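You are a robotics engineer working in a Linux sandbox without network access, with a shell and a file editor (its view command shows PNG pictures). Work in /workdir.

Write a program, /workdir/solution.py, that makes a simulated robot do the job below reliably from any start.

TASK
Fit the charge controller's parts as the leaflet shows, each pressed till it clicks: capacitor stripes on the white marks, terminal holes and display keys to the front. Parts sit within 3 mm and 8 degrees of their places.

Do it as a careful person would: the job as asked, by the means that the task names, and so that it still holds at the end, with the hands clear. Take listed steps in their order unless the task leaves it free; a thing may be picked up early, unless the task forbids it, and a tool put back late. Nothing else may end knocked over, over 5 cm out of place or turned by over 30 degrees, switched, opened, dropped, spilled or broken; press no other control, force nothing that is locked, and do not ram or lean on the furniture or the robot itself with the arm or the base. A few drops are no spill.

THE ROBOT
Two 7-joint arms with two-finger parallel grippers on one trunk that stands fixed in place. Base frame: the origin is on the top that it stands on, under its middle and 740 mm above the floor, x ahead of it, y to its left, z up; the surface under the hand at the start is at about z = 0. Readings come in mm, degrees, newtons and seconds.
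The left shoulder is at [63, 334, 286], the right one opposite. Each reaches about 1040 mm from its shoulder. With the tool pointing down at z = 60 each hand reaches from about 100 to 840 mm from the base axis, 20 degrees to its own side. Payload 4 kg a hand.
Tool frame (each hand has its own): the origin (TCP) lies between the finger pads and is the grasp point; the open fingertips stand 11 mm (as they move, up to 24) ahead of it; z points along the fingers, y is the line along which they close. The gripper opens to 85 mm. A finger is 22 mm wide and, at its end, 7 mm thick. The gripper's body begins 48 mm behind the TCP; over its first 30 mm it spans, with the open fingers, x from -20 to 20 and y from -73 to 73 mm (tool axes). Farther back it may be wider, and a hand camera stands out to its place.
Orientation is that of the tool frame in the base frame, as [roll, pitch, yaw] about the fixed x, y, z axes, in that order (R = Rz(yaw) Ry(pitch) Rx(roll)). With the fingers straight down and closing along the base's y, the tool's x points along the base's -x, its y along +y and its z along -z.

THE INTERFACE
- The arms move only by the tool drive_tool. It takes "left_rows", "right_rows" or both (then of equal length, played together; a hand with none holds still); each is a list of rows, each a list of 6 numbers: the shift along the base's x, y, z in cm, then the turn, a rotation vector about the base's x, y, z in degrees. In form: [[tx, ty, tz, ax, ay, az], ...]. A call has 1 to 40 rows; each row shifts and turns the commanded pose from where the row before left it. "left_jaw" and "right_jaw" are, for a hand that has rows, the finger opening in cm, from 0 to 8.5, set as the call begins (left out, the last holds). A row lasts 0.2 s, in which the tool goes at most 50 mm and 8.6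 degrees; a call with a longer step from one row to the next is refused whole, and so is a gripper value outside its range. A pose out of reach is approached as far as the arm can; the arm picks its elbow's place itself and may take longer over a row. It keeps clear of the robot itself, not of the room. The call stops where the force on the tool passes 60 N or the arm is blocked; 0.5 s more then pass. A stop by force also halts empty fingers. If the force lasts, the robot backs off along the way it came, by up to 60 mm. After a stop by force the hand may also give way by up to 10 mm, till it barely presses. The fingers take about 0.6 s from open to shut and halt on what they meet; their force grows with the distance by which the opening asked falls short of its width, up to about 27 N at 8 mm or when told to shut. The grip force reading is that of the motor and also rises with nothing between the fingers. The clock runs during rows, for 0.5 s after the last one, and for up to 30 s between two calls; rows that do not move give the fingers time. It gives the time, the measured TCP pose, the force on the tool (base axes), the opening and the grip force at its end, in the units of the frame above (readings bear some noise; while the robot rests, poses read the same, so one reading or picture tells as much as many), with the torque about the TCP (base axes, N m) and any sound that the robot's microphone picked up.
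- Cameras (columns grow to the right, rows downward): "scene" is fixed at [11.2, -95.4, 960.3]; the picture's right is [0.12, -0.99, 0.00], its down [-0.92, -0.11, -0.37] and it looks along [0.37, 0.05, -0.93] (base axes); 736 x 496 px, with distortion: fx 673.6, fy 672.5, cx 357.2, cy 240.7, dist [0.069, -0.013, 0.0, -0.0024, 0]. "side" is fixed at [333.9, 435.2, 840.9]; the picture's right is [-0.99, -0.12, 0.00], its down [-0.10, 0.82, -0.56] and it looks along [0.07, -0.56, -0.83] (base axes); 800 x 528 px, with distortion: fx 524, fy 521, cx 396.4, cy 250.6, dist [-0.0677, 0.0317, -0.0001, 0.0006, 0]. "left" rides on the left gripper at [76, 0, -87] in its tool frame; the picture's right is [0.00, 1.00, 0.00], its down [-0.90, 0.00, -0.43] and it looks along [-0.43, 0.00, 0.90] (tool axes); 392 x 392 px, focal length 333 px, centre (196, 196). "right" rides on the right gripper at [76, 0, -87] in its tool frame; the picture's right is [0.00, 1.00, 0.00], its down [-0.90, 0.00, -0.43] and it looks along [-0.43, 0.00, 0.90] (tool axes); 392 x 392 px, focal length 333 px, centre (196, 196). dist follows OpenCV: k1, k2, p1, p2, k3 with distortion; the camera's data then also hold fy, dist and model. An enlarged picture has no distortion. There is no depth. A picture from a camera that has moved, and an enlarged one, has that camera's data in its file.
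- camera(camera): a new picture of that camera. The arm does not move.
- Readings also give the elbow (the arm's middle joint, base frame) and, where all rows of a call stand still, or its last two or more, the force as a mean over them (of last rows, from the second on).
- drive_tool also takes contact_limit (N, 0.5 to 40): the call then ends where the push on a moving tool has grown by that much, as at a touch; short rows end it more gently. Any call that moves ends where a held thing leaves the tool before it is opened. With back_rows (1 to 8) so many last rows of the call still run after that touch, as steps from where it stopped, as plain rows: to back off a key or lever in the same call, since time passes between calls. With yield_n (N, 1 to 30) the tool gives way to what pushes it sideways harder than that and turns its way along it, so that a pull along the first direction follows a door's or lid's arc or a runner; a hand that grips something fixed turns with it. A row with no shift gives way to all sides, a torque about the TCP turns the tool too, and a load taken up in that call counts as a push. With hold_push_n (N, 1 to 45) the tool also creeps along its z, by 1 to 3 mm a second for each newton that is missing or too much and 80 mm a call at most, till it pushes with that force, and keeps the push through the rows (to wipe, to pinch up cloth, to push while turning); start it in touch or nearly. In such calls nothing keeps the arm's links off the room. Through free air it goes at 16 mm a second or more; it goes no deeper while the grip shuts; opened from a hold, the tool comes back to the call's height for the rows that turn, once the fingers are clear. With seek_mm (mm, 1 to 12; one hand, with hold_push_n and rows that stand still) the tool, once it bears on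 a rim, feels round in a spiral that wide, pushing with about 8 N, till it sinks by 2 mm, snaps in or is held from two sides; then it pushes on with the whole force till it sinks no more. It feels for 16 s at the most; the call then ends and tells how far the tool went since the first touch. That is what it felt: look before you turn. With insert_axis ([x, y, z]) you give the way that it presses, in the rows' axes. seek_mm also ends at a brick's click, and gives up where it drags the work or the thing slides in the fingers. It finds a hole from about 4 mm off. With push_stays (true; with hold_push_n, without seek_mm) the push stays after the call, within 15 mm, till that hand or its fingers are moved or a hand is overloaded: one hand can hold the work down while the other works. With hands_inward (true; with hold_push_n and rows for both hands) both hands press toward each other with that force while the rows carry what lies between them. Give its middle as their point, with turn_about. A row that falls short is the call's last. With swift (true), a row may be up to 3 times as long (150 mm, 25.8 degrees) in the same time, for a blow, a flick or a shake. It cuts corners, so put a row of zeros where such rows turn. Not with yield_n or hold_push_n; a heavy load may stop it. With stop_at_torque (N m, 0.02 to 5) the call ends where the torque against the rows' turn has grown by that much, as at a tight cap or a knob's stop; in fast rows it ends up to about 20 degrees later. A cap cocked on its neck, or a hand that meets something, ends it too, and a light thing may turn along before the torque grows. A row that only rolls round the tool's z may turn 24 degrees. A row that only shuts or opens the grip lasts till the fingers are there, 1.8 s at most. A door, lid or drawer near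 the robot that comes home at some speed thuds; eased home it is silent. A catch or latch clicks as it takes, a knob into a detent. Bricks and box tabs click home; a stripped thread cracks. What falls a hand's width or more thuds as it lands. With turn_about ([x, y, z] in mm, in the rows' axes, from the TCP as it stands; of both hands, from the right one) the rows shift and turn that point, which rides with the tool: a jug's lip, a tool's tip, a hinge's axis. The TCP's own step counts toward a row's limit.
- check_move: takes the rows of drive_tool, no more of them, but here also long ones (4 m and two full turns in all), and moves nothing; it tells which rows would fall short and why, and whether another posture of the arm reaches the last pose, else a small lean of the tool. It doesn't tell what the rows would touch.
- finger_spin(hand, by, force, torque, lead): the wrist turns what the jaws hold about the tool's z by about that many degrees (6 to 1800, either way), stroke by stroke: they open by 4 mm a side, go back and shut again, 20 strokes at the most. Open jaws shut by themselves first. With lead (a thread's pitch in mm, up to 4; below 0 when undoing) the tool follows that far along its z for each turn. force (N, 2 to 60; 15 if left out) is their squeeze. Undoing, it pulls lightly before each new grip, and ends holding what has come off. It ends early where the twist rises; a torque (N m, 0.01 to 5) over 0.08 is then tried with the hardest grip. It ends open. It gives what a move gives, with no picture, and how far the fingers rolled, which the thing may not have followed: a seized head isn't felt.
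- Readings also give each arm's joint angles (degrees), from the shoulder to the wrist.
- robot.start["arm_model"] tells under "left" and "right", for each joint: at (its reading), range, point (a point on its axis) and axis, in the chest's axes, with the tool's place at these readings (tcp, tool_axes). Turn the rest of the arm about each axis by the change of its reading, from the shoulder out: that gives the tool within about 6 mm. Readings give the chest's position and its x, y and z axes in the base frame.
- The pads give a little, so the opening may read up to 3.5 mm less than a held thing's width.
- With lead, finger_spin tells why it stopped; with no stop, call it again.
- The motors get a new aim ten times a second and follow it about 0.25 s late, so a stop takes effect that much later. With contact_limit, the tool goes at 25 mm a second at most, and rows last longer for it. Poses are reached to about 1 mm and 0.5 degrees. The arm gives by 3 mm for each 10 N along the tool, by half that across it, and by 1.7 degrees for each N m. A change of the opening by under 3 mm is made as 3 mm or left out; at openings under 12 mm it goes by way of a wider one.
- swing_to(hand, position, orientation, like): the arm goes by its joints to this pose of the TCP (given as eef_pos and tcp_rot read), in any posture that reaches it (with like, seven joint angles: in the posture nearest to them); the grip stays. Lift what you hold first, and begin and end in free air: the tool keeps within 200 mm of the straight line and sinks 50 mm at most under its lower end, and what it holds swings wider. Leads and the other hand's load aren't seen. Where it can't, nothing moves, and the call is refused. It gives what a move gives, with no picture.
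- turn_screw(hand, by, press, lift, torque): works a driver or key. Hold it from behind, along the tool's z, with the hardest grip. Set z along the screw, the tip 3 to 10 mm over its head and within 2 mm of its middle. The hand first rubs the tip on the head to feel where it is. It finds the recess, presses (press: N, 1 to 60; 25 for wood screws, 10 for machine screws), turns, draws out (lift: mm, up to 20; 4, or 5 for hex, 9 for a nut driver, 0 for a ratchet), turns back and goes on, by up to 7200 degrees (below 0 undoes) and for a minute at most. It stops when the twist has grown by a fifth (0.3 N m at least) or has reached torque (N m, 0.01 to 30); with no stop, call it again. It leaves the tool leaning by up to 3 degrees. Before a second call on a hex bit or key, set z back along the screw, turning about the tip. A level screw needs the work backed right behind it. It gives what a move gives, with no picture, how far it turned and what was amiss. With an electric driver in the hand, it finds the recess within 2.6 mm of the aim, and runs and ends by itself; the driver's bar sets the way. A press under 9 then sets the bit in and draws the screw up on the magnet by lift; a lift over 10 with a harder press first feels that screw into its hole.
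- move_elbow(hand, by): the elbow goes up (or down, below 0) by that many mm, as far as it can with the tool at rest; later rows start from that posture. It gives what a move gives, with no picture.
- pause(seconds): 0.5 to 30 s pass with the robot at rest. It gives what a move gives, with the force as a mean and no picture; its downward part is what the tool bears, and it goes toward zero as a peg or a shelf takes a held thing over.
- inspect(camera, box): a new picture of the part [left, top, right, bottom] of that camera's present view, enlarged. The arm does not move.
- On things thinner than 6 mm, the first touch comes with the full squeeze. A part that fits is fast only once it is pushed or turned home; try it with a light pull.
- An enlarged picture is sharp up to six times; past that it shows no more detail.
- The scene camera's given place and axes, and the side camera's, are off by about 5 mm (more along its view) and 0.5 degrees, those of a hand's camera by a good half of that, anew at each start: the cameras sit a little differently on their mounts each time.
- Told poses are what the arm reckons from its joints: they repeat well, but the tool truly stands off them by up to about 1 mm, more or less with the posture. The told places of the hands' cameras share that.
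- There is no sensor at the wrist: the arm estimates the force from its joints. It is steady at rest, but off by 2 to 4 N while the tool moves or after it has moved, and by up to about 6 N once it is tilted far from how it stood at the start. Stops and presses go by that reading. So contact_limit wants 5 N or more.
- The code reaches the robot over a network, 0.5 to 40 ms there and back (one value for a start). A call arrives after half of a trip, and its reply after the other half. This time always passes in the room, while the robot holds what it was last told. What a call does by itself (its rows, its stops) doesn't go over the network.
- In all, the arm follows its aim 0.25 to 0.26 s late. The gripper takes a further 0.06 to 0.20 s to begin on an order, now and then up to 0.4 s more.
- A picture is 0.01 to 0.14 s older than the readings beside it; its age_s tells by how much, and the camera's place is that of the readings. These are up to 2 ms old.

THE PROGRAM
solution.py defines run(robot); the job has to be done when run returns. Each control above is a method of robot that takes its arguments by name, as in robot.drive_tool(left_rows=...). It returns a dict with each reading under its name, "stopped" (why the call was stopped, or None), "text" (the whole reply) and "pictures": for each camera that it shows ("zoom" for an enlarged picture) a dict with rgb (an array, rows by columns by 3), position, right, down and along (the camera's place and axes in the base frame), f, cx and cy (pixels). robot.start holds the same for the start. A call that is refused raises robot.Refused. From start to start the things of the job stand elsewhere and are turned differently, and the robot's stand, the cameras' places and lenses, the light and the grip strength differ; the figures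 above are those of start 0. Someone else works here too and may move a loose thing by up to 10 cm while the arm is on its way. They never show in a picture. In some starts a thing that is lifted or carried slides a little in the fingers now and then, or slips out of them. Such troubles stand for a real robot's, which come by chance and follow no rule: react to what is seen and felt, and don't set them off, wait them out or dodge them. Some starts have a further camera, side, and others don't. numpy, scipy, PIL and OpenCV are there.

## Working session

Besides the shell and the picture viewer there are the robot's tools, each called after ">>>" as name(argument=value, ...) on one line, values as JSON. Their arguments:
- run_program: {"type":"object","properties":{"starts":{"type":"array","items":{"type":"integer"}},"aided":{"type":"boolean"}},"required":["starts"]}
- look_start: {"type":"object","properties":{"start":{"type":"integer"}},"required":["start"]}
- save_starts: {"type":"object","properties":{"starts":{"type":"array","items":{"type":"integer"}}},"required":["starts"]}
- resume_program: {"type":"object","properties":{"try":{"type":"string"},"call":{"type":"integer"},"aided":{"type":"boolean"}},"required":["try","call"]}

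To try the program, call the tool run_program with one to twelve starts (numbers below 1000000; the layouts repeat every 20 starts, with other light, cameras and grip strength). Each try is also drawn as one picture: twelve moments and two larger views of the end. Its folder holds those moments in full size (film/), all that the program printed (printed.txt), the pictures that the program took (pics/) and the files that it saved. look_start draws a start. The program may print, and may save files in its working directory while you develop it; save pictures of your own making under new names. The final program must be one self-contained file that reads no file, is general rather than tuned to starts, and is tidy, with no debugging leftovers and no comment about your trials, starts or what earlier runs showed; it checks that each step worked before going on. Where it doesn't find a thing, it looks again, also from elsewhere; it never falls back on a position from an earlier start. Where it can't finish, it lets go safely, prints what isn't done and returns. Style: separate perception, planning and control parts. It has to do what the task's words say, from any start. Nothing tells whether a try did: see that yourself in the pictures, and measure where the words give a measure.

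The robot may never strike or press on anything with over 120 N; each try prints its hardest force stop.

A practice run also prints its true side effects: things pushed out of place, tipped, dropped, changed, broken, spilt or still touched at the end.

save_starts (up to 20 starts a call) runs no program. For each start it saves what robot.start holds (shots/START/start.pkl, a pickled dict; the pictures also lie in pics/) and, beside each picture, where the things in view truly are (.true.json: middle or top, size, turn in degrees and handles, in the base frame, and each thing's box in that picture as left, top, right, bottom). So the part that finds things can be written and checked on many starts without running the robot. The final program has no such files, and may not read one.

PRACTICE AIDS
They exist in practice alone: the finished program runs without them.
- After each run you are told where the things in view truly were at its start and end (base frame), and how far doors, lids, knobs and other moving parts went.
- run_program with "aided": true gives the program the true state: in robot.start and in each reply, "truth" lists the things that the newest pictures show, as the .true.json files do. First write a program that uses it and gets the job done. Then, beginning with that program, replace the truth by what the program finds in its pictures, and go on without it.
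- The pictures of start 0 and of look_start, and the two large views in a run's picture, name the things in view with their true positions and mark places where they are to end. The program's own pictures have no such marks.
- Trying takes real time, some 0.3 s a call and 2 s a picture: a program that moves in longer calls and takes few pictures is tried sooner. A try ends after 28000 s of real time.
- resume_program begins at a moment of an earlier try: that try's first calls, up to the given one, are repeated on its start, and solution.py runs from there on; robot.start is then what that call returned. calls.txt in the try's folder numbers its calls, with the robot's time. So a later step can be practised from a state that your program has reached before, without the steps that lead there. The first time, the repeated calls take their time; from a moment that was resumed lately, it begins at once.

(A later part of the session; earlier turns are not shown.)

```bash
cd /workdir && cat src/40_plan.py src/41_kin.py src/50_arm.py
```

```text
# ==========================================================================
# Planning
# ==========================================================================

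def tool_pose(position, angle, pitch=0.0):
    """Fingers down, the tool's x (the camera's side) towards `angle`. At a pitch of 25 the camera looks plumb down."""
    return shift(*position) @ turn(z=angle) @ turn(x=180) @ turn(y=pitch)


def looking_at(point, distance, angle, pitch=0.0):
    """The tool's pose at which its camera has `point` in the middle of the picture."""
    camera = tool_pose((0, 0, 0), angle, pitch) @ CAMERA_MOUNT
    return tool_pose(np.asarray(point) - carry(camera, (0, 0, distance)), angle, pitch)


def path(start, end, step):
    """Poses along the straight way from one to the other."""
    way = offset(start, end)
    count = int(np.ceil(max(length(way[:3]) / step, length(way[3:]) / 8.0, 1)))
    return [start @ nudge(way * part / count) for part in range(1, count + 1)]


def raised(pose, height):
    """The pose, lifted to that height if it is lower."""
    return shift(z=max(height - pose[2, 3], 0.0)) @ pose


REST = {"left": tool_pose((300, 320, 220), 270), "right": tool_pose((300, -350, 220), 270)}
RAISED = {"left": tool_pose((412, 329, 660), 360, 40), "right": tool_pose((412, -329, 660), 360, 40)}
CALIBRATION_LOOKS = ((260, 270, 25), (210, 270, -5), (240, 360, 10), (210, 450, 0), (260, 450, 25))
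REVIEW_LOOK = (240, 270, 0)
TRAVEL_HEIGHT, SAFE_HEIGHT = 125.0, 340.0
PITCHES = range(-30, 71, 5)

# Two corners of the space over the bench's middle, into which the tool withdraws when it finds no other way.
OPEN_AIR = (250, -330, 0), (430, 330, 760)

# No lost part is sought on or against a strange thing that may stand this high, such as the leaflet.
TALL = 100.0

# Where on the bench each fixture is sought, at which headings, and the steps from there to further viewpoints.
REGIONS = {"board": ((330, -50, BOARD_HEIGHT), np.arange(-150, -29, 7.5)),
           "left tray": ((330, 190, TRAY_HEIGHT), np.arange(-180, 1, 7.5)),
           "right tray": ((330, -290, TRAY_HEIGHT), np.arange(-180, 1, 7.5))}
SEARCH_STEPS = ((0, 0, 0), (100, 0, 0), (-100, 0, 0), (0, 90, 0), (0, -90, 0))

# The rounds of the search for a lost part: how credible a find must be, and how many sightings are followed up near
# its last known place and in each picture of the rest of the bench.
HUNTS = ((0.7, 3, 2), (0.58, 12, 5))

# Where a part that meets a rim is tried, across and along the line on which the fingers close.
FEELERS = ((0, 0), (1.1, 0), (-1.1, 0), (0, 0.7), (0, -0.7), (2.2, 0), (-2.2, 0))

# The small loop in which it is stirred there, under a light push.
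STIR = [(0.6 * np.cos(angle), 0.4 * np.sin(angle)) for angle in np.radians(np.arange(0, 721, 60))] + [(0, 0)]


def beside(tool, across, along):
    """A pose of the tool, shifted level across and along the line on which the fingers close."""
    return shift(*np.cross(tool[:3, 1], UP) * across + tool[:3, 1] * along) @ tool


def hunting_order(last, near, far):
    """Where to look for a lost part, at which headings of the hand, and how many sightings to follow up there."""
    places = sorted((np.array([x, y, 0.0]) for x in (190, 340, 500) for y in (210, -50, -310)),
                    key=lambda place: length(place - last))
    for middles, count in (([last], near), (places, far)):
        for middle, angles in product(middles, ((270, 315), (405, 450))):
            yield middle, angles, count


def side_of(place):
    return "left" if place[1] > -60 else "right"


def overview(point, arm, angles=(270, 315, 360, 405, 450)):
    """A pose from which an arm's camera looks down on the point and a good way round it."""
    poses = [looking_at(point, 340, angle, pitch) for pitch in (20, 5) for angle in angles]
    return min(poses, key=lambda pose: arm.posture(pose)[0] + 0.3 * lean(pose))


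def squeezed(kind, held):
    """A part's pose in the tool's frame once the pads have centred it and laid it flat."""
    middle, line = kind.middle(held), held[1, :3]
    if kind.round and abs(line[2]) < 0.72:
        face = unit(line * (1, 1, 0))
    else:
        face = np.sign(line) * (np.abs(line) == np.abs(line).max())
    swing = np.cross(held[:3, :3] @ unit(face), (0, 1, 0))
    flatten = turn(*unit(swing) * np.degrees(np.arcsin(length(swing))))
    return shift(*middle * (1, 0, 1)) @ flatten @ shift(*-middle) @ held

def bends(matrix):
    """The two sets of turns about z, y and z that make up a rotation."""
    bend = np.degrees(np.arccos(np.clip(matrix[2, 2], -1, 1)))
    first = np.degrees(np.arctan2(matrix[1, 2], matrix[0, 2]))
    last = heading(inverse(turn(z=first) @ turn(y=bend)) @ matrix)
    return np.array([first, bend, last]), wrapped(np.array([first + 180, -bend, last + 180]))


class Kinematics:
    """An arm's joints: where they put the tool, and which posture suits a pose of the tool.

    Postures to which the robot has found no way are barred.
    """

    MARGINS = np.array([30, 15, 30, 2.5, 30, 10, 20])
    SHOULDER_ROOM = 168.0

    def __init__(self, model, chest):
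        self.angles, self.ranges = np.array(model["at"]), np.array(model["range"])
        self.points, self.axes = np.array(model["point"]) + chest, np.array(model["axis"])
        self.tool = shift(*np.array(model["tcp"]) + chest)
        self.tool[:3, :3] = np.array(model["tool_axes"]).T
        links = self.links(np.zeros(7))
        joints = [carry(links[i], self.points[i]) for i in (1, 3, 5)] + [self.pose(np.zeros(7))[:3, 3]]
        self.shoulder, (self.upper, self.fore, self.hand) = joints[0], length(np.diff(joints, axis=0))
        self.senses = np.array([np.sign((link[:3, :3] @ axis).sum()) for link, axis in zip(links, self.axes)])
        self.barred = []

    def links(self, angles):
        links = [np.eye(4)]
        for point, axis, change in zip(self.points, self.axes, angles - self.angles):
            links.append(links[-1] @ shift(*point) @ turn(*axis * change) @ shift(*-point))
        return links

    def pose(self, angles):
        return self.links(angles)[7] @ self.tool

    def outboard(self, elbow, wrist, tool):
        """How far the arm stands out over the bench's far edge or its sides, where walls may be."""
        hand = carry(tool, [CAMERA_MOUNT[:3, 3], (0, 55, -50), (0, -55, -50), (0, 0, 0)])
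        radii = np.array([75, 60, 40, 20, 20, 25])
        return (np.abs(np.r_[[elbow, wrist], hand][:, :2]) + radii[:, None] - BENCH_EDGES).max()

    def stays_in(self, start, end):
        """Whether the arm keeps over the bench as the joints go from one posture to the other."""
        excess = []
        for share in np.linspace(0, 1, 9):
            links = self.links(start + (end - start) * share)
            excess.append(self.outboard(*(carry(links[i], self.points[i]) for i in (3, 5)), links[7] @ self.tool))
        return max(excess) < max(excess[0], 0.0) + 8

    def is_cramped(self, elbow, wrist, tool):
        """Whether the arm would come too near the trunk or its own shoulder, or reach too far across the trunk."""
        hand = carry(tool, [CAMERA_MOUNT[:3, 3] * 0.5, CAMERA_MOUNT[:3, 3], (0, 0, 0), (0, 0, -100)])
        ahead, out = (np.array([elbow, wrist, hand[0]])[:, :2] * (1, np.sign(self.shoulder[1]))).T
        return (out[0] < 15 or out[1] < -240 or ((ahead[1:] < (140, 130)) & (out[1:] < 200)).any() or
                length(hand - self.shoulder).min() < self.SHOULDER_ROOM)

    def solve(self, tool, swivel):
        """The strain and the joint angles for a tool pose, the elbow turned by `swivel` from its highest place."""
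        wrist = carry(tool, (0, 0, -self.hand))
        reach, way = length(wrist - self.shoulder), unit(wrist - self.shoulder)
        along = (reach ** 2 + self.upper ** 2 - self.fore ** 2) / (2 * reach)
        if reach > self.upper + self.fore - 8 or along >= self.upper:
            return np.inf, None
        hinge = turn(*way * swivel)[:3, :3] @ unit(np.cross(UP, way))
        upper = (way * along + np.cross(way, hinge) * np.sqrt(self.upper ** 2 - along ** 2)) / self.upper
        elbow = self.shoulder + upper * self.upper
        outboard = self.outboard(elbow, wrist, tool)
        if outboard > 0 or self.is_cramped(elbow, wrist, tool):
            return np.inf, None
        frame = np.eye(4)
        frame[:3, :3] = np.c_[np.cross(hinge, upper), hinge, upper]
        fold = np.degrees(np.arccos(np.clip(upper @ unit(wrist - elbow), -1, 1)))
        first = min(bends(frame), key=lambda a: abs(a[0]) + abs(a[2]))
        last = min(bends(inverse(frame @ turn(y=fold)) @ tool @ turn(z=180)), key=lambda a: abs(a[0]) + 90 * (a[1] < 0))
        angles = np.r_[first, fold, last] * self.senses
        if (np.abs(angles - self.ranges.mean(axis=1)) > np.ptp(self.ranges, axis=1) / 2 - self.MARGINS).any():
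            return np.inf, None
        if any(np.abs(angles - other).max() < 10 for other in self.barred):
            return np.inf, None
        strain = (swivel / 25) ** 2 + ((angles[[2, 4, 6]] / (90, 90, 120)) ** 2).sum()
        return strain + (max(outboard + 30, 0) / 10) ** 2, angles

    def posture(self, *tools):
        """The least strain with which the arm takes all these poses, and its joint angles for the first."""
        best = np.inf, None
        for swivel in sorted(span(45, 15), key=abs):
            if (swivel / 25) ** 2 < best[0] and self.solve(tools[-1], swivel)[0] < best[0]:
                strains, angles = zip(*(self.solve(tool, swivel) for tool in tools))
                if max(strains) < best[0]:
                    best = max(strains), angles[0]
        return best

    def bulge(self, start, end):
        """How far the tool leaves the straight line as the joints go from one posture to the other; 1 is harmless."""
        places = np.array([self.pose(start + (end - start) * share)[:3, 3] for share in np.linspace(0, 1, 9)])
        gone = (places - places[0])[:, :2]
        along = np.clip(gone @ gone[-1] / max(gone[-1] @ gone[-1], 1.0), 0, 1)
        aside = length(gone - np.outer(along, gone[-1])).max()
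        dip = min(places[0, 2], places[-1, 2]) - places[:, 2].min()
        return max(aside / 35, dip / 15)

    def aloft(self, angles):
        """The pose and the joint angles at which the arm, bent like that, is lifted well up from its shoulder."""
        for lift in range(0, 41, 5):
            lifted = angles - lift * self.senses * np.eye(7)[1]
            if self.pose(lifted)[2, 3] > SAFE_HEIGHT - 20:
                break
        return self.pose(lifted), lifted

    def waypoints(self, start, end, share):
        """Poses with their joint angles, that share of the way: on the straight line, and where the joints lead.

        The farther a pose lies off the line, the higher it is, for tall things may stand there.
        """
        angles = start + (end - start) * share
        swung = self.pose(angles)
        place = raised(self.pose(start) * (1 - share) + self.pose(end) * share, TRAVEL_HEIGHT + 15)[:3, 3]
        straight = shift(*place - swung[:3, 3]) @ swung
        _, posture = self.posture(straight)
        if posture is not None and length(posture - angles) < min(0.6 * length(start - angles), 90):
            yield straight, posture
        yield raised(swung, min(place[2] + length((swung[:3, 3] - place)[:2]), SAFE_HEIGHT)), angles



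# ==========================================================================
# Control
# ==========================================================================

class Setback(Exception):
    """A step didn't work."""


class Unreachable(Setback):
    """An arm can't get to a pose."""


class Lost(Exception):
    """A part can't be fitted."""


class Arm:
    """One arm with its gripper and its camera.

    The tool's told position is steadily a little off the one that its
    camera's place implies. All poses here are those of the camera.
    """

    def __init__(self, robot, side):
        self.robot, self.side, self.reply = robot, side, robot.start
        self.lens = robot.start["pictures"][side]
        self.kinematics = Kinematics(robot.start["arm_model"][side], np.array(robot.start["chest position"]))
        self.correction, self.datum, self.clicked = np.eye(4), 0.0, False
        self.load, self.held, self.width = None, np.eye(4), 0.0
        self.pose = self.aim = View(self.lens).tool
        self.bias = self.pose[:3, 3] - self.reading("eef_pos")

    def reading(self, name):
        return np.array(self.reply[f"{self.side}_{name}"], float)

    @property
    def opening(self):
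        return float(self.reading("opening"))

    def fingers(self):
        return gripper_shape(self.opening), self.pose

    def height_over(self, site):
        """How far the load stands over a site."""
        return (self.pose @ self.held)[2, 3] - site.pose[2, 3]

    def adjust(self, correction, datum):
        """Takes on how its camera truly sits, and by how much its heights read too low."""
        self.correction, self.datum, self.bias = correction, datum, self.bias + datum * UP
        self.pose, self.aim = shift(z=datum) @ self.pose, shift(z=datum) @ self.aim

    def take(self, reply):
        """Notes what a move reports. Tells whether it ran to its end."""
        self.reply = reply
        self.pose = shift(*self.reading("eef_pos") + self.bias)
        self.pose[:3, :3] = Rotation.from_euler("xyz", self.reading("tcp_rot"), degrees=True).as_matrix()
        self.clicked |= any(sound in str(reply.get("heard")) for sound in ("snap", "click"))
        if self.load and self.opening < 0.4 * self.width:
            self.load.lose(self.pose[:3, 3] * (1, 1, 0))
            self.load, self.aim = None, self.pose
            raise Setback("it slipped out of the fingers")
        return not reply["stopped"]

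    def drive(self, rows, jaw=None, **options):
        options[f"{self.side}_rows"] = [[float(value) for value in row] for row in rows]
        if jaw is not None:
            options[f"{self.side}_jaw"] = float(np.clip(jaw, 0, 85)) / 10
        return self.take(self.robot.drive_tool(**options))

    def move(self, *targets, jaw=None, step=40.0, rest=2, **options):
        """Goes straight through the targets. Tells whether it got to the last one."""
        poses = [self.aim]
        for target in targets:
            poses += path(poses[-1], target, step)
        rows = [np.r_[(b[:3, 3] - a[:3, 3]) / 10, rotation_vector(b @ inverse(a))] for a, b in zip(poses, poses[1:])]
        rows += [np.zeros(6)] * rest
        ended = all(self.drive(rows[first:first + 40], jaw, **options) for first in range(0, len(rows), 40))
        return self.arrive(targets[-1], ended)

    def arrive(self, target, ended):
        miss = offset(self.pose, target)
        there = ended and length(miss[:3]) < 3.0 and length(miss[3:]) < 1.5
        self.aim = target if there else self.pose
        return there

    def swing(self, target, angles):
        """Goes by the joints to a pose, in the posture nearest to these angles. Tells whether the arm would."""
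        if not self.kinematics.stays_in(self.reading("joint angles"), angles):
            note("OUTSIDE", self.reading("joint angles"), angles)
            return False
        turns = Rotation.from_matrix(target[:3, :3]).as_euler("xyz", degrees=True)
        try:
            reply = self.robot.swing_to(hand=self.side, position=(target[:3, 3] - self.bias).tolist(),
                                        orientation=turns.tolist(), like=angles.tolist())
        except self.robot.Refused:
            note("REFUSED", self.reading("joint angles"), angles)
            return False
        self.arrive(target, self.take(reply))
        if reply["stopped"]:
            self.kinematics.barred.append(angles)
            raise Setback("the arm was stopped on its way")
        return True

    def rise(self, height):
        """Goes straight up. Where the robot itself is in the way, it edges outward and tries again."""
        for _ in range(4):
            if self.aim[2, 3] < height - 3:
                self.move(raised(self.aim, height), rest=1)
            if self.pose[2, 3] > TRAVEL_HEIGHT - 15:
                return
            self.move(shift(x=25) @ self.aim, step=5, contact_limit=10)
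        raise Setback("the arm was stopped on its way up")

    def cross(self, target, goal):
        """Swings to a pose and posture, in stages or by way of open air if need be. Tells whether it got there."""
        for _ in range(8):
            now = self.reading("joint angles")
            stages = int(np.sqrt(self.kinematics.bulge(now, goal))) + 1
            if stages == 1 and self.swing(target, goal):
                return True
            if not any(self.swing(*point) for point in self.kinematics.waypoints(now, goal, 1 / max(stages, 2))):
                clear = np.clip(target[:3, 3] + 100 * UP, *OPEN_AIR)
                self.move(shift(*unit(clear - self.aim[:3, 3]) * 60) @ self.aim, contact_limit=15)
        return False

    def travel(self, target, *later):
        """Goes up, and across to over the target, in a posture that also suits the poses that come later.

        A wide swing is made high up, over everything on the bench.
        """
        above = raised(target, TRAVEL_HEIGHT)
        for _ in range(2):
            _, goal = self.kinematics.posture(above, *later)
            if goal is None:
                break
            self.rise(TRAVEL_HEIGHT)
            if self.kinematics.bulge(self.reading("joint angles"), goal) > 2.5:
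                self.rise(SAFE_HEIGHT)
                self.cross(*self.kinematics.aloft(goal))
            if self.cross(above, goal):
                return
            self.kinematics.barred.append(goal)
        raise Unreachable("the arm finds no way there")

    def push(self, force, *targets):
        """Presses straight down with that force, and meanwhile passes over the targets."""
        steps = np.diff([pose[:2, 3] for pose in (self.pose, *targets)], axis=0) / 10
        rows = [(x, y, 0, 0, 0, 0) for x, y in steps] + [np.zeros(6)] * 4
        self.drive(rows, hold_push_n=force, insert_axis=[0, 0, -1])
        self.aim = self.pose

    def set_jaw(self, opening):
        self.drive([np.zeros(6)] * 3, opening)

    def release(self):
        """Lets go of the load and draws back."""
        self.load = None
        self.set_jaw(self.opening + 5)
        self.move(shift(z=25) @ self.aim, step=10, rest=0)

    def peer(self, tool, *zoom):
        """Takes a picture from a pose, with empty fingers well apart."""
        self.travel(tool)
        if not self.load and self.opening < 80:
            self.set_jaw(85)
        return self.look(*zoom)

    def tour(self, tools, *zoom):
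        """Pictures from those of the poses that the arm gets to."""
        views = []
        for tool in tools:
            with suppress(Unreachable):
                views.append(self.peer(tool, *zoom))
        return views

    def look(self, point=None, radius=None):
        """A picture of the hand's camera; with a point, enlarged to the ball of that radius round it."""
        if point is None:
            reply = self.robot.camera(camera=self.side)
        else:
            size, focal = self.lens["rgb"].shape[0], self.lens["f"]
            local = carry(inverse(self.pose @ CAMERA_MOUNT @ self.correction), point)
            half = int(np.clip(radius * focal / local[2], size / 12 + 1, size / 2))
            middle = np.clip(local[:2] / local[2] * focal + (self.lens["cx"], self.lens["cy"]), half, size - half)
            left, top = (int(value) - half for value in middle)
            reply = self.robot.inspect(camera=self.side, box=[left, top, left + 2 * half, top + 2 * half])
        picture, = reply["pictures"].values()
        view = View(picture, self.correction, self.datum)
        self.bias += 0.25 * (view.tool[:3, 3] - self.reading("eef_pos") - self.bias)
        self.pose = view.tool
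        return view
```

```bash
cd /workdir && ls runs | tail -15 && cat dbg.py inj.py inj3.py ed.py && cat src/34_bench.py | head -120
```

```text
028_start2028
028_start2129
028_start2230
028_start2331
029_start106
029_start121
029_start122
029_start123
029_start124
029_start125
029_start127
029_start128
029_start129
029_start130
mock


import pickle, sys
np.set_printoptions(precision=2,suppress=True,linewidth=200)
LOG=open('log.txt','w'); CALLS=[0]; NOTES=[]
HELD=[None]; LAST=[None]
def note(*a):
    if a[0] in('REF','CUR'): HELD[0]=a[1]; a=a[:1]
    s=' '.join(f'{x:.2f}' if isinstance(x,float) else str(x) for x in a); LOG.write(s+'\n'); LOG.flush(); NOTES.append(s)
class Spy:
    def __init__(s,robot): s.r=robot; s.start=robot.start; s.Refused=robot.Refused
    def __getattr__(s,name):
        f=getattr(s.r,name)
        def g(**o):
            r=f(**o); CALLS[0]+=1; LAST[0]=r.get('truth')
            if name in('drive_tool','swing_to'):
                h=o.get('hand') or ('left' if 'left_rows' in o else 'right')
                ex={k:v for k,v in r.items() if not k.startswith(('left','right','chest','stopped')) and k not in('text','pictures','truth','clock','arm_model')}
                opt={k:v for k,v in o.items() if 'rows' not in k and k!='insert_axis'} if name=='drive_tool' else f"SWING to {np.round(o['position'],1)} like {np.round(o['like'])} got {np.round(r[h+'_joint angles'])} E{r[h+'_elbow']}"
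                ex={k:v for k,v in ex.items() if 'so far' not in k}
                if any('leant' in k for k in ex): print(CALLS[0],ex)
                LOG.write(f"   #{CALLS[0]} {r['clock']} {h[0]} {r[h+'_eef_pos']} {r[h+'_tcp_rot']} F{r[h+'_force']} op {r[h+'_opening']}/{r[h+'_gripper_force']} E{r[h+'_elbow'][1]} {opt or ''} {(r['stopped'] or '')[:110]} {ex or ''}\n")
            elif r.get('pictures'):
                p=dict(list(r['pictures'].values())[0]); p['rgb']=cv2.imencode('.png',np.asarray(p['rgb'],np.uint8))[1].tobytes()
                arm=JOB[0].arms.get(o.get('camera')) if JOB else None
                p['position']=np.array(p['position'])+(arm.datum if arm else 0)*UP
                m=dict(picture=p,camera=o.get('camera'),correction=arm.correction if arm else np.eye(4),opening=arm.opening if arm else 0,state=state() if JOB else None,truth=r.get('truth'),held=HELD[0])
                pickle.dump(m,open(f'v{CALLS[0]:03d}.pkl','wb'))
                LOG.write(f"   #{CALLS[0]} {name} {o.get('camera')}"+(f" aim-cam {offset(View(list(r["pictures"].values())[0],datum=arm.datum).tool,arm.pose)} bias {arm.bias}" if arm else '')+'\n')
            LOG.flush()
            return r
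        return g
JOB=[]
def state():
    j=JOB[0]; b=j.bench
    return dict(order=1,board=b.board.pose,trays=[t.pose for t in b.trays],parts=[(p.site and ([b.board,*b.trays].index(p.site.fixture),p.site.place),p.loose,p.clicked) for p in b.parts],bare=np.packbits(b.ground.bare),load={s:a.load and b.parts.index(a.load) for s,a in j.arms.items()},arms={s:(a.correction,a.bias.copy(),a.pose) for s,a in j.arms.items()})
_init=Job.__init__
def init(self,robot): _init(self,robot); JOB[:]=[self]
Job.__init__=init
_run=run
def run(robot):
    _run(Spy(robot))
    print('clicked',sum(p.fitted for p in JOB[0].bench.parts),'rim',sum(n.startswith('rim') for n in NOTES),'calls',CALLS[0],'refused',sum(n.startswith('REFUSED') for n in NOTES))

RNG=[None]; PLAN=[None]; COUNT={}
_pick=Job.pick; _travel=Arm.travel; _move=Arm.move
def let_fall(arm,rise=0):
    load=arm.load; arm.load=None; PLAN[0]=None; COUNT[load]=COUNT.get(load,0)+1
    note('INJECT',load.kind.name,arm.pose[:3,3]); print('inject',load.kind.name,np.round(arm.pose[:3,3]))
    arm.set_jaw(arm.opening+7)
    if rise: _move(arm,shift(z=rise)@arm.aim)
    arm.set_jaw(0); arm.load=load; arm.drive([np.zeros(6)])
def pick(self,arm,part,plan):
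    if RNG[0] is None: RNG[0]=np.random.default_rng(int(abs(self.bench.trays[0].pose[0,3])*1000))
    r=RNG[0]; PLAN[0]=None
    if r.random()<RATE/(1+COUNT.get(part,0))**2: PLAN[0]=r.choice(['lift','up','swing'],p=[.15,.15,.7])
    _pick(self,arm,part,plan)
def move(self,*t,**o):
    if self.load and PLAN[0]=='lift':
        _move(self,shift(z=RNG[0].uniform(1,9))@self.aim); let_fall(self,35)
    return _move(self,*t,**o)
def travel(self,target,*later):
    if self.load and PLAN[0]=='up':
        _move(self,shift(z=RNG[0].uniform(15,70))@self.aim); let_fall(self,25)
    if self.load and PLAN[0]=='swing':
        _move(self,raised(self.aim,125)); f=min(RNG[0].uniform(0,1.15),1)
        _move(self,shift(*(target-self.aim)[:2,3]*f)@self.aim); let_fall(self)
    return _travel(self,target,*later)
Job.pick=pick; Arm.travel=travel; Arm.move=move
RATE=0.25

_pick3=Job.pick; R3=[None]; ROLLED=set()
def pick(self,arm,part,plan):
    if R3[0] is None: R3[0]=np.random.default_rng(int(abs(self.bench.trays[1].pose[0,3])*1000))
    r=0
    if part.site and part not in ROLLED and part.kind in(BUZZER,CAPACITOR):
        ROLLED.add(part); r=R3[0].choice([-1,1])*(R3[0].uniform(8,50) if part.kind is BUZZER else R3[0].uniform(0,28))
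        note('ROLL',r); plan.grasp=replace(plan.grasp,tool=turn(z=r)@plan.grasp.tool)
    _pick3(self,arm,part,plan)
    arm.held=arm.held@turn(z=r)
Job.pick=pick
RATE=0.2
def sub(f,a,b):
    f='src/'+f.removesuffix('.py')+'.py' if not f.startswith(('dbg','dev')) else f
    s=open(f).read(); assert a in s,(f,a); open(f,'w').write(s.replace(a,b))
def cut(f,a,b,new):
    f='src/'+f.removesuffix('.py')+'.py' if not f.startswith(('dbg','dev')) else f
    s=open(f).read(); i=s.index(a); j=s.index(b,i) if b else len(s); open(f,'w').write(s[:i]+new+s[j:])

@dataclass(eq=False)
class Fixture:
    """The board or a tray, with the arm on whose side it stands."""
    name: str
    shape: Shape
    side: str
    pose: np.ndarray


@dataclass(eq=False)
class Site:
    """A seat on the board or a slot in a tray."""
    fixture: Fixture
    place: np.ndarray

    @property
    def pose(self):
        return self.fixture.pose @ self.place

    def turns(self, period):
        return [Site(self.fixture, self.place @ turn(z=angle)) for angle in range(0, 360, period)]


@dataclass(eq=False)
class Part:
    """A part, the slot that it came in and its seat. It stands in a site, is loose at a pose, or is to be sought."""
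    kind: Kind
    slot: Site
    seat: Site
    site: Site = None
    loose: np.ndarray = None
    trail: tuple = ()
    clicked: bool = False
    misses: tuple = ()

    @property
    def pose(self):
        return self.site.pose if self.site else self.loose

    @property
    def last(self):
        return self.trail[-1]

    @property
    def seated(self):
        return self.site is not None and self.site.fixture is self.seat.fixture

    @property
    def fitted(self):
        return self.seated and self.clicked

    def lose(self, last):
        self.site, self.loose, self.trail = None, None, (*self.trail, last)

    def settle(self, pose):
        """Notes where it was seen: in its seat, in its slot, or loose."""
        self.site, self.loose = None, pose
        plain = self.kind.round and self.kind.period < 360
        for site in self.seat.turns(self.kind.period) + self.slot.turns(180):
            x, y, z, *_, roll = offset(site.pose, pose)
            if np.hypot(x, y) < 2 and z < self.kind.lead - 1.2 and lean(pose) < 8 and (plain or abs(roll) < 8):
                self.site = site
        self.clicked &= self.seated and pose[2, 3] < self.seat.pose[2, 3] + 1.5


class Bench:
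    """What is known of the board, the trays and the parts."""

    def __init__(self):
        self.board = Fixture("board", BOARD, "left", None)
        self.trays = [Fixture(f"{side} tray", tray_shape(packing), side, None)
                      for side, packing in zip(("left", "right"), PACKING)]
        slots = [(kind, Site(tray, shift(x, y) @ turn(z=angle)))
                 for tray, packing in zip(self.trays, PACKING) for kind, x, y, angle in packing]
        self.parts = []
        for kind, place in LEAFLET:
            _, slot = slots.pop([packed for packed, _ in slots].index(kind))
            self.parts.append(Part(kind, slot, Site(self.board, shift(*place)), slot))
        self.ground = Ground()

    def contents(self, fixture):
        """A fixture and the parts that stand in it, in its own frame."""
        return [(fixture.shape, np.eye(4))] + [(part.kind.shape, part.site.place) for part in self.parts
                                               if part.site and part.site.fixture is fixture]

    def vacancies(self, kind):
        """The empty slots that suit a kind's pins, each both ways round."""
        taken = [part.site.pose[:3, 3] for part in self.parts if part.site]
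        slots = [part.slot for part in self.parts
                 if part.kind.feet[0] > kind.feet[0] - 0.1 and abs(part.kind.feet[1] - kind.feet[1]) < 0.1]
        return [site for slot in slots for site in slot.turns(180)
                if all(length(slot.pose[:3, 3] - place) > 5 for place in taken)]

    def sites_for(self, part):
        """The sites in which a part may stand, each in all the ways that it fits."""
        return part.seat.turns(part.kind.period) + self.vacancies(part.kind)

    def things(self, *but):
        """Each shape on the bench with its pose, leaving out some."""
        return ([(each.shape, each.pose) for each in (self.board, *self.trays) if each not in but] +
                [(part.kind.shape, part.pose) for part in self.parts if part not in but and part.pose is not None])


def find_fixture(view, contents, middle, radius, headings):
    """A fixture's pose in a hand's picture, from its own edges and those of the parts in it."""
    _, guess = locate(view, contents, middle, radius, headings)
    whole = Shape([replace(solid, pose=pose @ solid.pose) for shape, pose in contents for solid in shape.solids], 2.0)
    guess = best_trial([view], whole, guess, trials(guess, span(4, 1), span(4, 1), 0, 0, 0, span(2, 1)), [], 0.7)
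    return fit_pose([view], whole, guess, (3, 3, 0.1, 0.05, 0.05, 2), reaches=(2.0, 1.0, 0.7))


def find_again(view, fixture, others):
    """A fixture's pose in a picture from just over it, if it has hardly moved."""
    near = trials(fixture.pose, span(3, 0.6), span(3, 0.6), 0, 0, 0, 0)
    start = best_trial([view], fixture.shape, fixture.pose, near, others)
    return fit_pose([view], fixture.shape, start, (1, 1, 1, 0.03, 0.03, 0.1), others, (1.5, 0.7, 0.5))


def likelier(plain, bold, margin=0.08):
```

```bash
cd /workdir && awk '/===== buzzer/,/===== display/' runs/029_start121/log.txt | cut -c1-150 | grep -v -E "CUR|close|hand |rim|sighting" | head -120
```

```text
===== buzzer
plan board right 5.00 5.00 13.97 25.88 [ 295.22 -119.07   29.92]
   #170 377.5 r [294.0, -102.0, 125.5] [-179.8, 15.0, -89.7] F[1.0, 1.2, 0.1] op 10.1/0.1 E-272.1   {'head pan, tilt': [-12.1, 64.6]}
   #171 384.1 r [271.7, -243.9, 125.0] [180.0, 5.0, 48.7] F[0.5, 0.1, 0.0] op 10.1/0.0 E-301.0 SWING to [ 272.  -244.3  125.1] like [ 26.  12.   0. 13
   #172 385.6 r [271.7, -243.9, 125.0] [180.0, 5.0, 48.7] F[0.6, 0.0, 0.0] op 26.0/0.0 E-301.0 {'right_jaw': 2.5881006028137525}  {'head pan, tilt': [
   #173 inspect right aim-cam [-0.47  0.21 -0.18 -0.06  0.05  0.  ] bias [ 0.79  0.35 -0.08]
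above [ 0.13  1.03 -0.19  0.    0.    0.  ] 0.96
   #174 388.7 r [269.0, -249.9, 74.2] [-179.9, 5.0, 48.7] F[0.6, -0.1, 0.1] op 26.0/0.0 E-276.0 {'contact_limit': 15}  {'head pan, tilt': [-12.1, 64.6
   #175 391.0 r [268.9, -249.8, 39.4] [180.0, 5.0, 48.7] F[0.5, 0.0, 0.3] op 26.0/0.1 E-252.9 {'contact_limit': 8}  {'head pan, tilt': [-12.1, 64.6]}
   #176 inspect right aim-cam [-0.12  0.21 -0.12 -0.09  0.01  0.02] bias [ 0.82  0.47 -0.13]
at [ 0.04 -0.02  0.    0.    0.    0.02] 0.93
   #177 392.7 r [268.8, -249.8, 39.4] [-179.9, 5.0, 48.7] F[0.5, 0.0, 0.1] op 14.0/33.9 E-252.9 {'right_jaw': 0.0}  {'head pan, tilt': [-12.1, 64.6]}
   #178 393.9 r [268.6, -249.8, 47.7] [-179.9, 5.0, 48.7] F[0.6, -0.3, 0.1] op 14.0/33.8 E-259.2   {'head pan, tilt': [-12.1, 64.6]}
   #179 395.2 r [268.5, -249.7, 125.3] [180.0, 5.1, 48.7] F[1.1, -0.3, 0.3] op 14.0/33.6 E-305.0   {'head pan, tilt': [-12.1, 64.6]}
   #180 396.6 r [276.9, -206.3, 125.0] [180.0, 5.0, 48.7] F[1.5, 0.5, -0.5] op 14.0/33.6 E-286.9   {'head pan, tilt': [-12.1, 64.6]}
INJECT buzzer [ 277.7  -205.77  124.84]
   #181 397.9 r [276.9, -206.3, 124.9] [180.0, 5.0, 48.7] F[1.6, 0.5, -0.4] op 20.7/0.2 E-287.0 {'right_jaw': 2.1}  {'head pan, tilt': [-12.1, 64.6], 
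   #182 399.4 r [276.9, -206.3, 124.9] [180.0, 5.0, 48.7] F[1.7, 0.4, -0.4] op 0.0/27.0 E-287.0 {'right_jaw': 0.0}  {'head pan, tilt': [-12.1, 64.6]}
   #183 400.2 r [276.9, -206.3, 124.9] [180.0, 5.0, 48.7] F[1.6, 0.5, -0.4] op 0.0/26.6 E-287.0   {'head pan, tilt': [-12.1, 64.6]}
TROUBLE it slipped out of the fingers
   #184 406.3 r [299.4, -350.3, 220.4] [179.9, -0.1, -90.1] F[0.9, -0.3, 0.1] op 0.0/26.8 E-337.2 SWING to [ 299.2 -350.5  220.2] like [ -3.  -3.  -0.
   #185 410.4 l [314.2, 129.6, 242.4] [-171.9, -5.9, -67.6] F[0.4, -0.4, 0.0] op 84.8/0.0 E332.0 SWING to [314.2 129.3 242.4] like [ 43.   1.  -0. 120
   #186 413.0 l [329.8, -53.5, 262.1] [179.9, -19.9, -44.9] F[-0.7, -0.6, -0.8] op 84.8/0.1 E261.2 SWING to [330.  -53.3 262.2] like [ 58.  12.   0. 1
   #187 camera left aim-cam [-0.25 -0.12 -0.13  0.02  0.11  0.  ] bias [ 0.36  1.05 -1.47]
fixture board [-2.41  0.74  0.08 -0.    0.01 -0.25] 0.93
   #188 416.6 l [228.2, 206.3, 244.1] [-179.8, -20.0, -45.0] F[-0.9, 0.1, -0.6] op 84.8/0.1 E423.0 SWING to [228.5 206.3 244.2] like [ 30. -25.   0. 1
   #189 camera left aim-cam [-0.06  0.18  0.09 -0.01  0.12 -0.03] bias [ 0.39  0.97 -1.48]
fixture left tray [ 0.01  0.13  0.01 -0.    0.    0.  ] 0.81
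   #190 421.1 l [299.5, 318.6, 221.4] [179.8, -0.2, -89.8] F[-0.5, -1.0, -0.2] op 84.8/0.1 E338.1 SWING to [299.6 319.  221.5] like [  4.  -3.   0. 12
   #191 425.8 r [285.5, -318.9, 243.0] [-179.8, -19.9, -0.2] F[1.6, 0.1, 1.4] op 0.0/27.2 E-360.0 SWING to [ 285.3 -319.   242.9] like [  8. -22.  -0.
   #192 427.5 r [285.3, -319.0, 242.9] [-179.8, -19.9, -0.2] F[1.6, 0.0, 1.4] op 85.1/0.1 E-360.0 {'right_jaw': 8.5}  {'head pan, tilt': [-12.1, 64.6]
   #193 camera right aim-cam [-0.26 -0.24  0.15 -0.08  0.09 -0.08] bias [ 0.8   0.53 -0.16]
fixture right tray [ 1.02  0.46 -0.18 -0.01  0.    0.01] 0.87
   #194 434.3 r [270.6, -199.3, 230.5] [180.0, -19.8, -45.1] F[0.2, 0.0, 1.3] op 85.1/0.1 E-339.0 SWING to [ 270.2 -199.6  230.8] like [  57.   -0.   
   #195 camera right aim-cam [-0.28 -0.11  0.18 -0.02  0.11 -0.01] bias [ 0.85  0.47 -0.11]
   #196 437.6 r [254.9, -185.9, 124.5] [179.8, -25.0, -44.7] F[2.0, -0.6, 0.8] op 85.1/0.0 E-220.9 SWING to [ 255.3 -185.4  125. ] like [  67.   17.  
   #197 inspect right aim-cam [-0.    0.19  0.02 -0.09  0.13 -0.02] bias [ 0.86  0.41 -0.04]
   #198 440.1 r [264.9, -215.5, 139.7] [173.7, -6.6, -66.9] F[0.1, -0.6, -1.0] op 85.1/0.1 E-282.1 SWING to [ 265.3 -215.1  140. ] like [  37.   12.  
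   #199 442.3 r [277.0, -250.8, 124.5] [-179.9, 10.0, -89.8] F[0.5, 0.3, 0.7] op 85.1/0.0 E-326.0 SWING to [ 276.8 -250.3  125. ] like [  8.   9.   0.
   #200 inspect right aim-cam [-0.41 -0.04 -0.07  0.06  0.08 -0.01] bias [ 0.9   0.45 -0.04]
   #201 446.2 r [319.7, -206.8, 125.5] [179.9, 10.2, 0.0] F[-0.3, -0.4, -0.4] op 85.1/0.1 E-282.1 SWING to [ 320.2 -206.8  125.1] like [ 22.  21.  -0.
   #202 inspect right aim-cam [-0.11  0.05 -0.08 -0.08  0.01 -0.02] bias [ 0.88  0.35 -0.07]
   #203 449.7 r [276.6, -163.0, 125.3] [179.8, 9.8, 90.2] F[1.6, -0.4, 1.0] op 85.1/0.0 E-246.0 SWING to [ 276.8 -163.4  125.1] like [ 46.  18.   0. 1
   #204 inspect right aim-cam [-0.52  0.48 -0.34  0.01 -0.   -0.  ] bias [ 0.91  0.36 -0.1 ]
loose [ 276.99 -206.73    9.83] 4.63 -169.17 0.69 1.00 0.77 0.65 0.11
plan board right 5.00 0.62 14.00 19.25 [ 295.68 -116.47   29.99]
   #205 463.1 r [292.5, -204.4, 125.2] [-180.0, 5.1, 11.1] F[1.8, 0.1, -0.2] op 85.1/0.1 E-285.0 SWING to [ 292.1 -204.1  125.2] like [ 28.  16.   0. 
   #206 464.8 r [292.5, -204.3, 125.1] [-180.0, 5.1, 11.1] F[1.8, 0.1, -0.1] op 19.6/0.0 E-285.0 {'right_jaw': 1.9254750579124817}  {'head pan, tilt':
   #207 inspect right aim-cam [-0.13 -0.21 -0.04 -0.06  0.04  0.03] bias [ 0.79  0.47 -0.2 ]
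above [-0.05  0.25  0.12 -0.   -0.   -0.02] 0.88
   #208 468.3 r [286.2, -205.4, 64.1] [-180.0, 5.1, 11.1] F[0.4, 0.0, 0.1] op 19.6/0.1 E-256.1 {'contact_limit': 15}  {'head pan, tilt': [-12.1, 64.6]
   #209 470.9 r [285.6, -205.5, 28.7] [-180.0, 5.1, 11.2] F[1.3, 1.0, 1.0] op 19.6/0.0 E-238.1 {'contact_limit': 8}  {'head pan, tilt': [-12.1, 64.6]}
   #210 inspect right aim-cam [-0.21  0.05  0.09 -0.11  0.06 -0.05] bias [ 0.83  0.42 -0.22]
at [ 0.07 -0.25 -0.09 -0.    0.   -0.  ] 0.80
   #211 472.4 r [285.6, -205.5, 28.7] [-180.0, 5.1, 11.2] F[1.4, 1.0, 1.0] op 14.0/34.0 E-238.0 {'right_jaw': 0.0}  {'head pan, tilt': [-12.1, 64.6]}
   #212 473.5 r [285.3, -205.8, 37.0] [-180.0, 5.1, 11.1] F[-0.2, 0.3, -0.4] op 14.0/34.0 E-242.0   {'head pan, tilt': [-12.1, 64.6]}
   #213 474.8 r [286.0, -205.4, 124.9] [-180.0, 5.1, 11.1] F[0.0, 0.7, -0.2] op 14.0/33.4 E-286.0   {'head pan, tilt': [-12.1, 64.6]}
   #214 478.6 r [294.7, -108.1, 125.3] [-179.9, 0.7, 90.2] F[1.2, -0.3, -0.3] op 14.0/34.5 E-244.1 SWING to [ 294.8 -108.6  125.2] like [ 44.  19.   0
   #215 479.9 r [294.3, -108.2, 68.5] [-179.9, 0.7, 90.2] F[0.7, -0.1, 0.1] op 14.0/33.7 E-207.1   {'head pan, tilt': [-12.1, 64.6]}
   #216 camera right aim-cam [-0.15  0.04 -0.33 -0.01 -0.03 -0.04] bias [ 0.88  0.45 -0.2 ]
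   #217 inspect right aim-cam [-0.11 -0.    0.09  0.01 -0.01 -0.  ] bias [ 0.87  0.48 -0.28]
feeler 0 (0, 0)
   #218 481.5 r [294.2, -111.3, 60.4] [-179.9, 0.6, 90.7] F[-0.1, 0.4, 0.6] op 14.0/33.9 E-203.1   {'head pan, tilt': [-12.1, 64.6]}
   #219 482.8 r [294.4, -111.1, 58.2] [-179.9, 0.7, 90.7] F[-0.5, 0.8, 0.4] op 14.0/33.1 E-202.0 {'contact_limit': 6} stopped in row 4 (right hand): t
touch [ 0.04 -0.07  4.35 -0.09  0.08  0.08]
   #220 484.1 r [294.3, -111.0, 58.1] [-180.0, 0.8, 90.7] F[-2.2, -0.1, 10.5] op 14.0/33.7 E-201.0 {'hold_push_n': 10}  {'head pan, tilt': [-12.1, 64.
   #221 488.2 r [294.3, -110.9, 58.0] [-180.0, 0.8, 90.7] F[-2.1, -0.3, 10.6] op 14.0/33.4 E-201.0 {'hold_push_n': 11}  {'head pan, tilt': [-12.1, 64.
   #222 489.2 r [294.1, -111.1, 63.7] [180.0, 0.6, 90.7] F[1.7, 0.5, 0.5] op 14.0/34.0 E-205.9   {'head pan, tilt': [-12.1, 64.6]}
   #223 490.5 r [296.0, -110.9, 68.0] [-179.9, 1.2, 80.8] F[0.0, 0.0, 1.2] op 14.0/33.5 E-202.0   {'head pan, tilt': [-12.1, 64.6]}
   #224 camera right aim-cam [-0.03  0.22 -0.05 -0.04 -0.05 -0.  ] bias [ 0.87  0.54 -0.32]
   #225 inspect right aim-cam [ 0.  0.  0. -0.  0.  0.] bias [ 0.81  0.55 -0.34]
feeler -10 (0, 0)
   #226 492.1 r [296.2, -110.9, 63.4] [-179.8, 1.0, 80.8] F[0.6, -0.8, 8.2] op 14.0/33.9 E-200.1   {'head pan, tilt': [-12.1, 64.6]}
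   #227 493.1 r [296.3, -111.1, 63.4] [-179.8, 1.0, 80.8] F[0.9, -0.1, 1.0] op 14.0/33.7 E-201.2 {'contact_limit': 6} stopped in row 2 (right hand): t
touch [-0.01  0.53 10.08 -0.21 -0.21 -9.88]
   #228 494.4 r [296.1, -111.2, 63.4] [179.9, 0.7, 80.5] F[-0.6, -3.1, 11.1] op 14.0/33.8 E-201.0 {'hold_push_n': 10}  {'head pan, tilt': [-12.1, 64.6
   #229 498.6 r [296.1, -111.2, 63.4] [179.9, 0.7, 80.5] F[-0.8, -2.8, 10.9] op 13.7/33.9 E-201.0 {'hold_push_n': 11}  {'head pan, tilt': [-12.1, 64.6
   #230 499.3 r [296.1, -110.8, 63.5] [179.8, 0.8, 80.4] F[1.7, 0.5, 0.5] op 13.7/33.9 E-199.9   {'head pan, tilt': [-12.1, 64.6]}
   #231 500.9 r [292.8, -111.2, 67.4] [-179.7, 0.7, 100.7] F[2.4, 0.7, -0.3] op 13.7/33.9 E-214.0   {'head pan, tilt': [-12.1, 64.6]}
   #232 camera right aim-cam [-0.04  0.1   0.18  0.05  0.02  0.02] bias [ 0.77  0.56 -0.34]
   #233 inspect right aim-cam [ 0.  -0.   0.1  0.   0.  -0. ] bias [ 0.75  0.57 -0.3 ]
feeler 10 (0, 0)
   #234 502.4 r [292.9, -110.8, 63.5] [-180.0, 0.7, 100.8] F[-0.4, -1.4, 11.2] op 13.7/33.9 E-211.2   {'head pan, tilt': [-12.1, 64.6]}
   #235 503.6 r [292.8, -111.1, 63.5] [179.8, 0.5, 100.8] F[2.6, -0.7, 1.7] op 13.7/33.7 E-212.0 {'contact_limit': 6} stopped in row 3 (right hand): t
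touch [-0.26 -0.1  10.08  0.19  0.3  10.1 ]
   #236 504.9 r [292.9, -110.7, 63.5] [179.8, 0.7, 100.9] F[0.1, -0.5, 10.1] op 13.7/34.0 E-211.0 {'hold_push_n': 10}  {'head pan, tilt': [-12.1, 64.6
   #237 509.0 r [292.9, -110.7, 63.5] [179.8, 0.7, 101.0] F[-0.4, -0.5, 10.1] op 13.7/33.7 E-211.0 {'hold_push_n': 11}  {'head pan, tilt': [-12.1, 64.
   #238 509.8 r [293.0, -111.7, 63.8] [-179.6, 0.9, 101.0] F[1.0, -0.8, 0.6] op 13.7/34.2 E-212.0   {'head pan, tilt': [-12.1, 64.6]}
   #239 511.1 r [294.2, -110.8, 66.7] [179.8, 0.9, 90.7] F[0.4, -0.1, -0.4] op 13.7/33.7 E-207.9   {'head pan, tilt': [-12.1, 64.6]}
   #240 camera right aim-cam [-0.04 -0.04 -0.03 -0.03 -0.04 -0.02] bias [ 0.73  0.58 -0.24]
   #241 inspect right aim-cam [-0.  -0.  -0.1  0.   0.   0. ] bias [ 0.74  0.59 -0.25]
feeler 0 (0, 0)
   #242 512.6 r [294.3, -110.6, 59.5] [179.8, 0.9, 90.7] F[0.8, -0.1, 0.2] op 13.7/33.5 E-202.9   {'head pan, tilt': [-12.1, 64.6]}
   #243 513.9 r [294.4, -110.5, 58.2] [179.8, 0.9, 90.7] F[0.7, -0.3, 1.4] op 13.7/33.9 E-202.0 {'contact_limit': 6} stopped in row 4 (right hand): th
touch [-0.63 -0.17  4.85  0.23 -0.11  0.02]
   #244 515.3 r [294.4, -110.4, 58.1] [179.8, 1.0, 90.7] F[-0.3, -1.1, 8.9] op 13.7/34.0 E-201.0 {'hold_push_n': 10}  {'head pan, tilt': [-12.1, 64.6]
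   #245 519.4 r [294.5, -110.5, 58.2] [179.8, 0.8, 90.7] F[-2.3, 1.0, 11.2] op 13.7/33.5 E-202.1 {'hold_push_n': 11}  {'head pan, tilt': [-12.1, 64.6]
   #246 520.3 r [294.5, -111.9, 63.5] [179.8, 0.8, 90.7] F[1.5, -0.3, -0.8] op 13.7/34.0 E-206.9   {'head pan, tilt': [-12.1, 64.6]}
   #247 521.5 r [294.8, -111.4, 68.0] [179.8, 0.9, 90.7] F[0.8, 0.0, -0.3] op 13.7/33.3 E-210.1   {'head pan, tilt': [-12.1, 64.6]}
   #248 camera right aim-cam [-0.17 -0.11 -0.43 -0.06 -0.07 -0.  ] bias [ 0.75  0.59 -0.28]
   #249 inspect right aim-cam [-0.01 -0.01 -0.01  0.01 -0.    0.  ] bias [ 0.77  0.63 -0.39]
feeler 0 (1.1, 0)
   #250 523.0 r [294.9, -112.0, 60.2] [179.8, 0.9, 90.7] F[1.3, 0.4, 0.6] op 13.7/33.9 E-205.1   {'head pan, tilt': [-12.1, 64.6]}
   #251 524.3 r [294.7, -111.8, 58.0] [179.8, 0.9, 90.7] F[0.2, 0.3, 0.2] op 13.7/33.7 E-202.9 {'contact_limit': 6} stopped in row 4 (right hand): the
touch [ 0.52  0.21  4.49  0.23 -0.1   0.01]
   #252 525.7 r [294.9, -111.7, 57.9] [179.7, 0.9, 90.7] F[-1.3, 0.9, 10.5] op 13.7/33.6 E-202.9 {'hold_push_n': 10}  {'head pan, tilt': [-12.1, 64.6]
   #253 529.8 r [294.9, -111.7, 57.9] [179.7, 0.9, 90.7] F[-1.1, 0.6, 10.4] op 13.7/34.0 E-202.9 {'hold_push_n': 11}  {'head pan, tilt': [-12.1, 64.6]
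   #254 530.8 r [294.7, -113.3, 62.9] [179.8, 0.8, 90.7] F[0.9, 0.5, 0.6] op 13.7/33.8 E-207.9   {'head pan, tilt': [-12.1, 64.6]}
   #255 531.9 r [294.6, -111.1, 68.2] [-179.7, 0.7, 90.7] F[0.5, 0.1, -1.3] op 13.7/33.9 E-211.9   {'head pan, tilt': [-12.1, 64.6]}
   #256 camera right aim-cam [-0.09  0.25  0.17 -0.01 -0.01 -0.02] bias [ 0.8   0.67 -0.47]
   #257 inspect right aim-cam [-0. -0. -0.  0. -0. -0.] bias [ 0.73  0.69 -0.43]
feeler 0 (-1.1, 0)
   #258 533.4 r [294.6, -110.0, 60.0] [-179.7, 0.7, 90.7] F[1.0, 0.9, 0.2] op 13.7/34.1 E-206.0   {'head pan, tilt': [-12.1, 64.6]}
   #259 534.7 r [294.6, -110.3, 57.9] [-179.7, 0.7, 90.7] F[1.4, -0.2, 0.5] op 13.7/33.5 E-203.9 {'contact_limit': 6} stopped in row 4 (right hand): t
touch [-0.84 -0.23  4.35 -0.26  0.1   0.01]
   #260 536.1 r [294.6, -110.1, 57.8] [-179.8, 0.9, 90.7] F[-0.2, -1.2, 10.7] op 13.7/34.1 E-202.9 {'hold_push_n': 10}  {'head pan, tilt': [-12.1, 64.
   #261 540.2 r [294.7, -110.1, 57.8] [-179.8, 0.9, 90.7] F[-0.2, -1.2, 10.8] op 13.7/34.0 E-202.9 {'hold_push_n': 11}  {'head pan, tilt': [-12.1, 64.
   #262 541.2 r [294.5, -109.3, 63.5] [-179.7, 0.7, 90.7] F[1.2, -0.1, -2.1] op 13.7/34.0 E-208.0   {'head pan, tilt': [-12.1, 64.6]}
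   #263 542.3 r [295.3, -111.2, 67.7] [-179.7, 0.7, 90.7] F[0.9, 0.3, 0.1] op 13.7/33.6 E-212.1   {'head pan, tilt': [-12.1, 64.6]}
   #264 camera right aim-cam [-0.03  0.13  0.11  0.    0.   -0.03] bias [ 0.69  0.71 -0.4 ]
```

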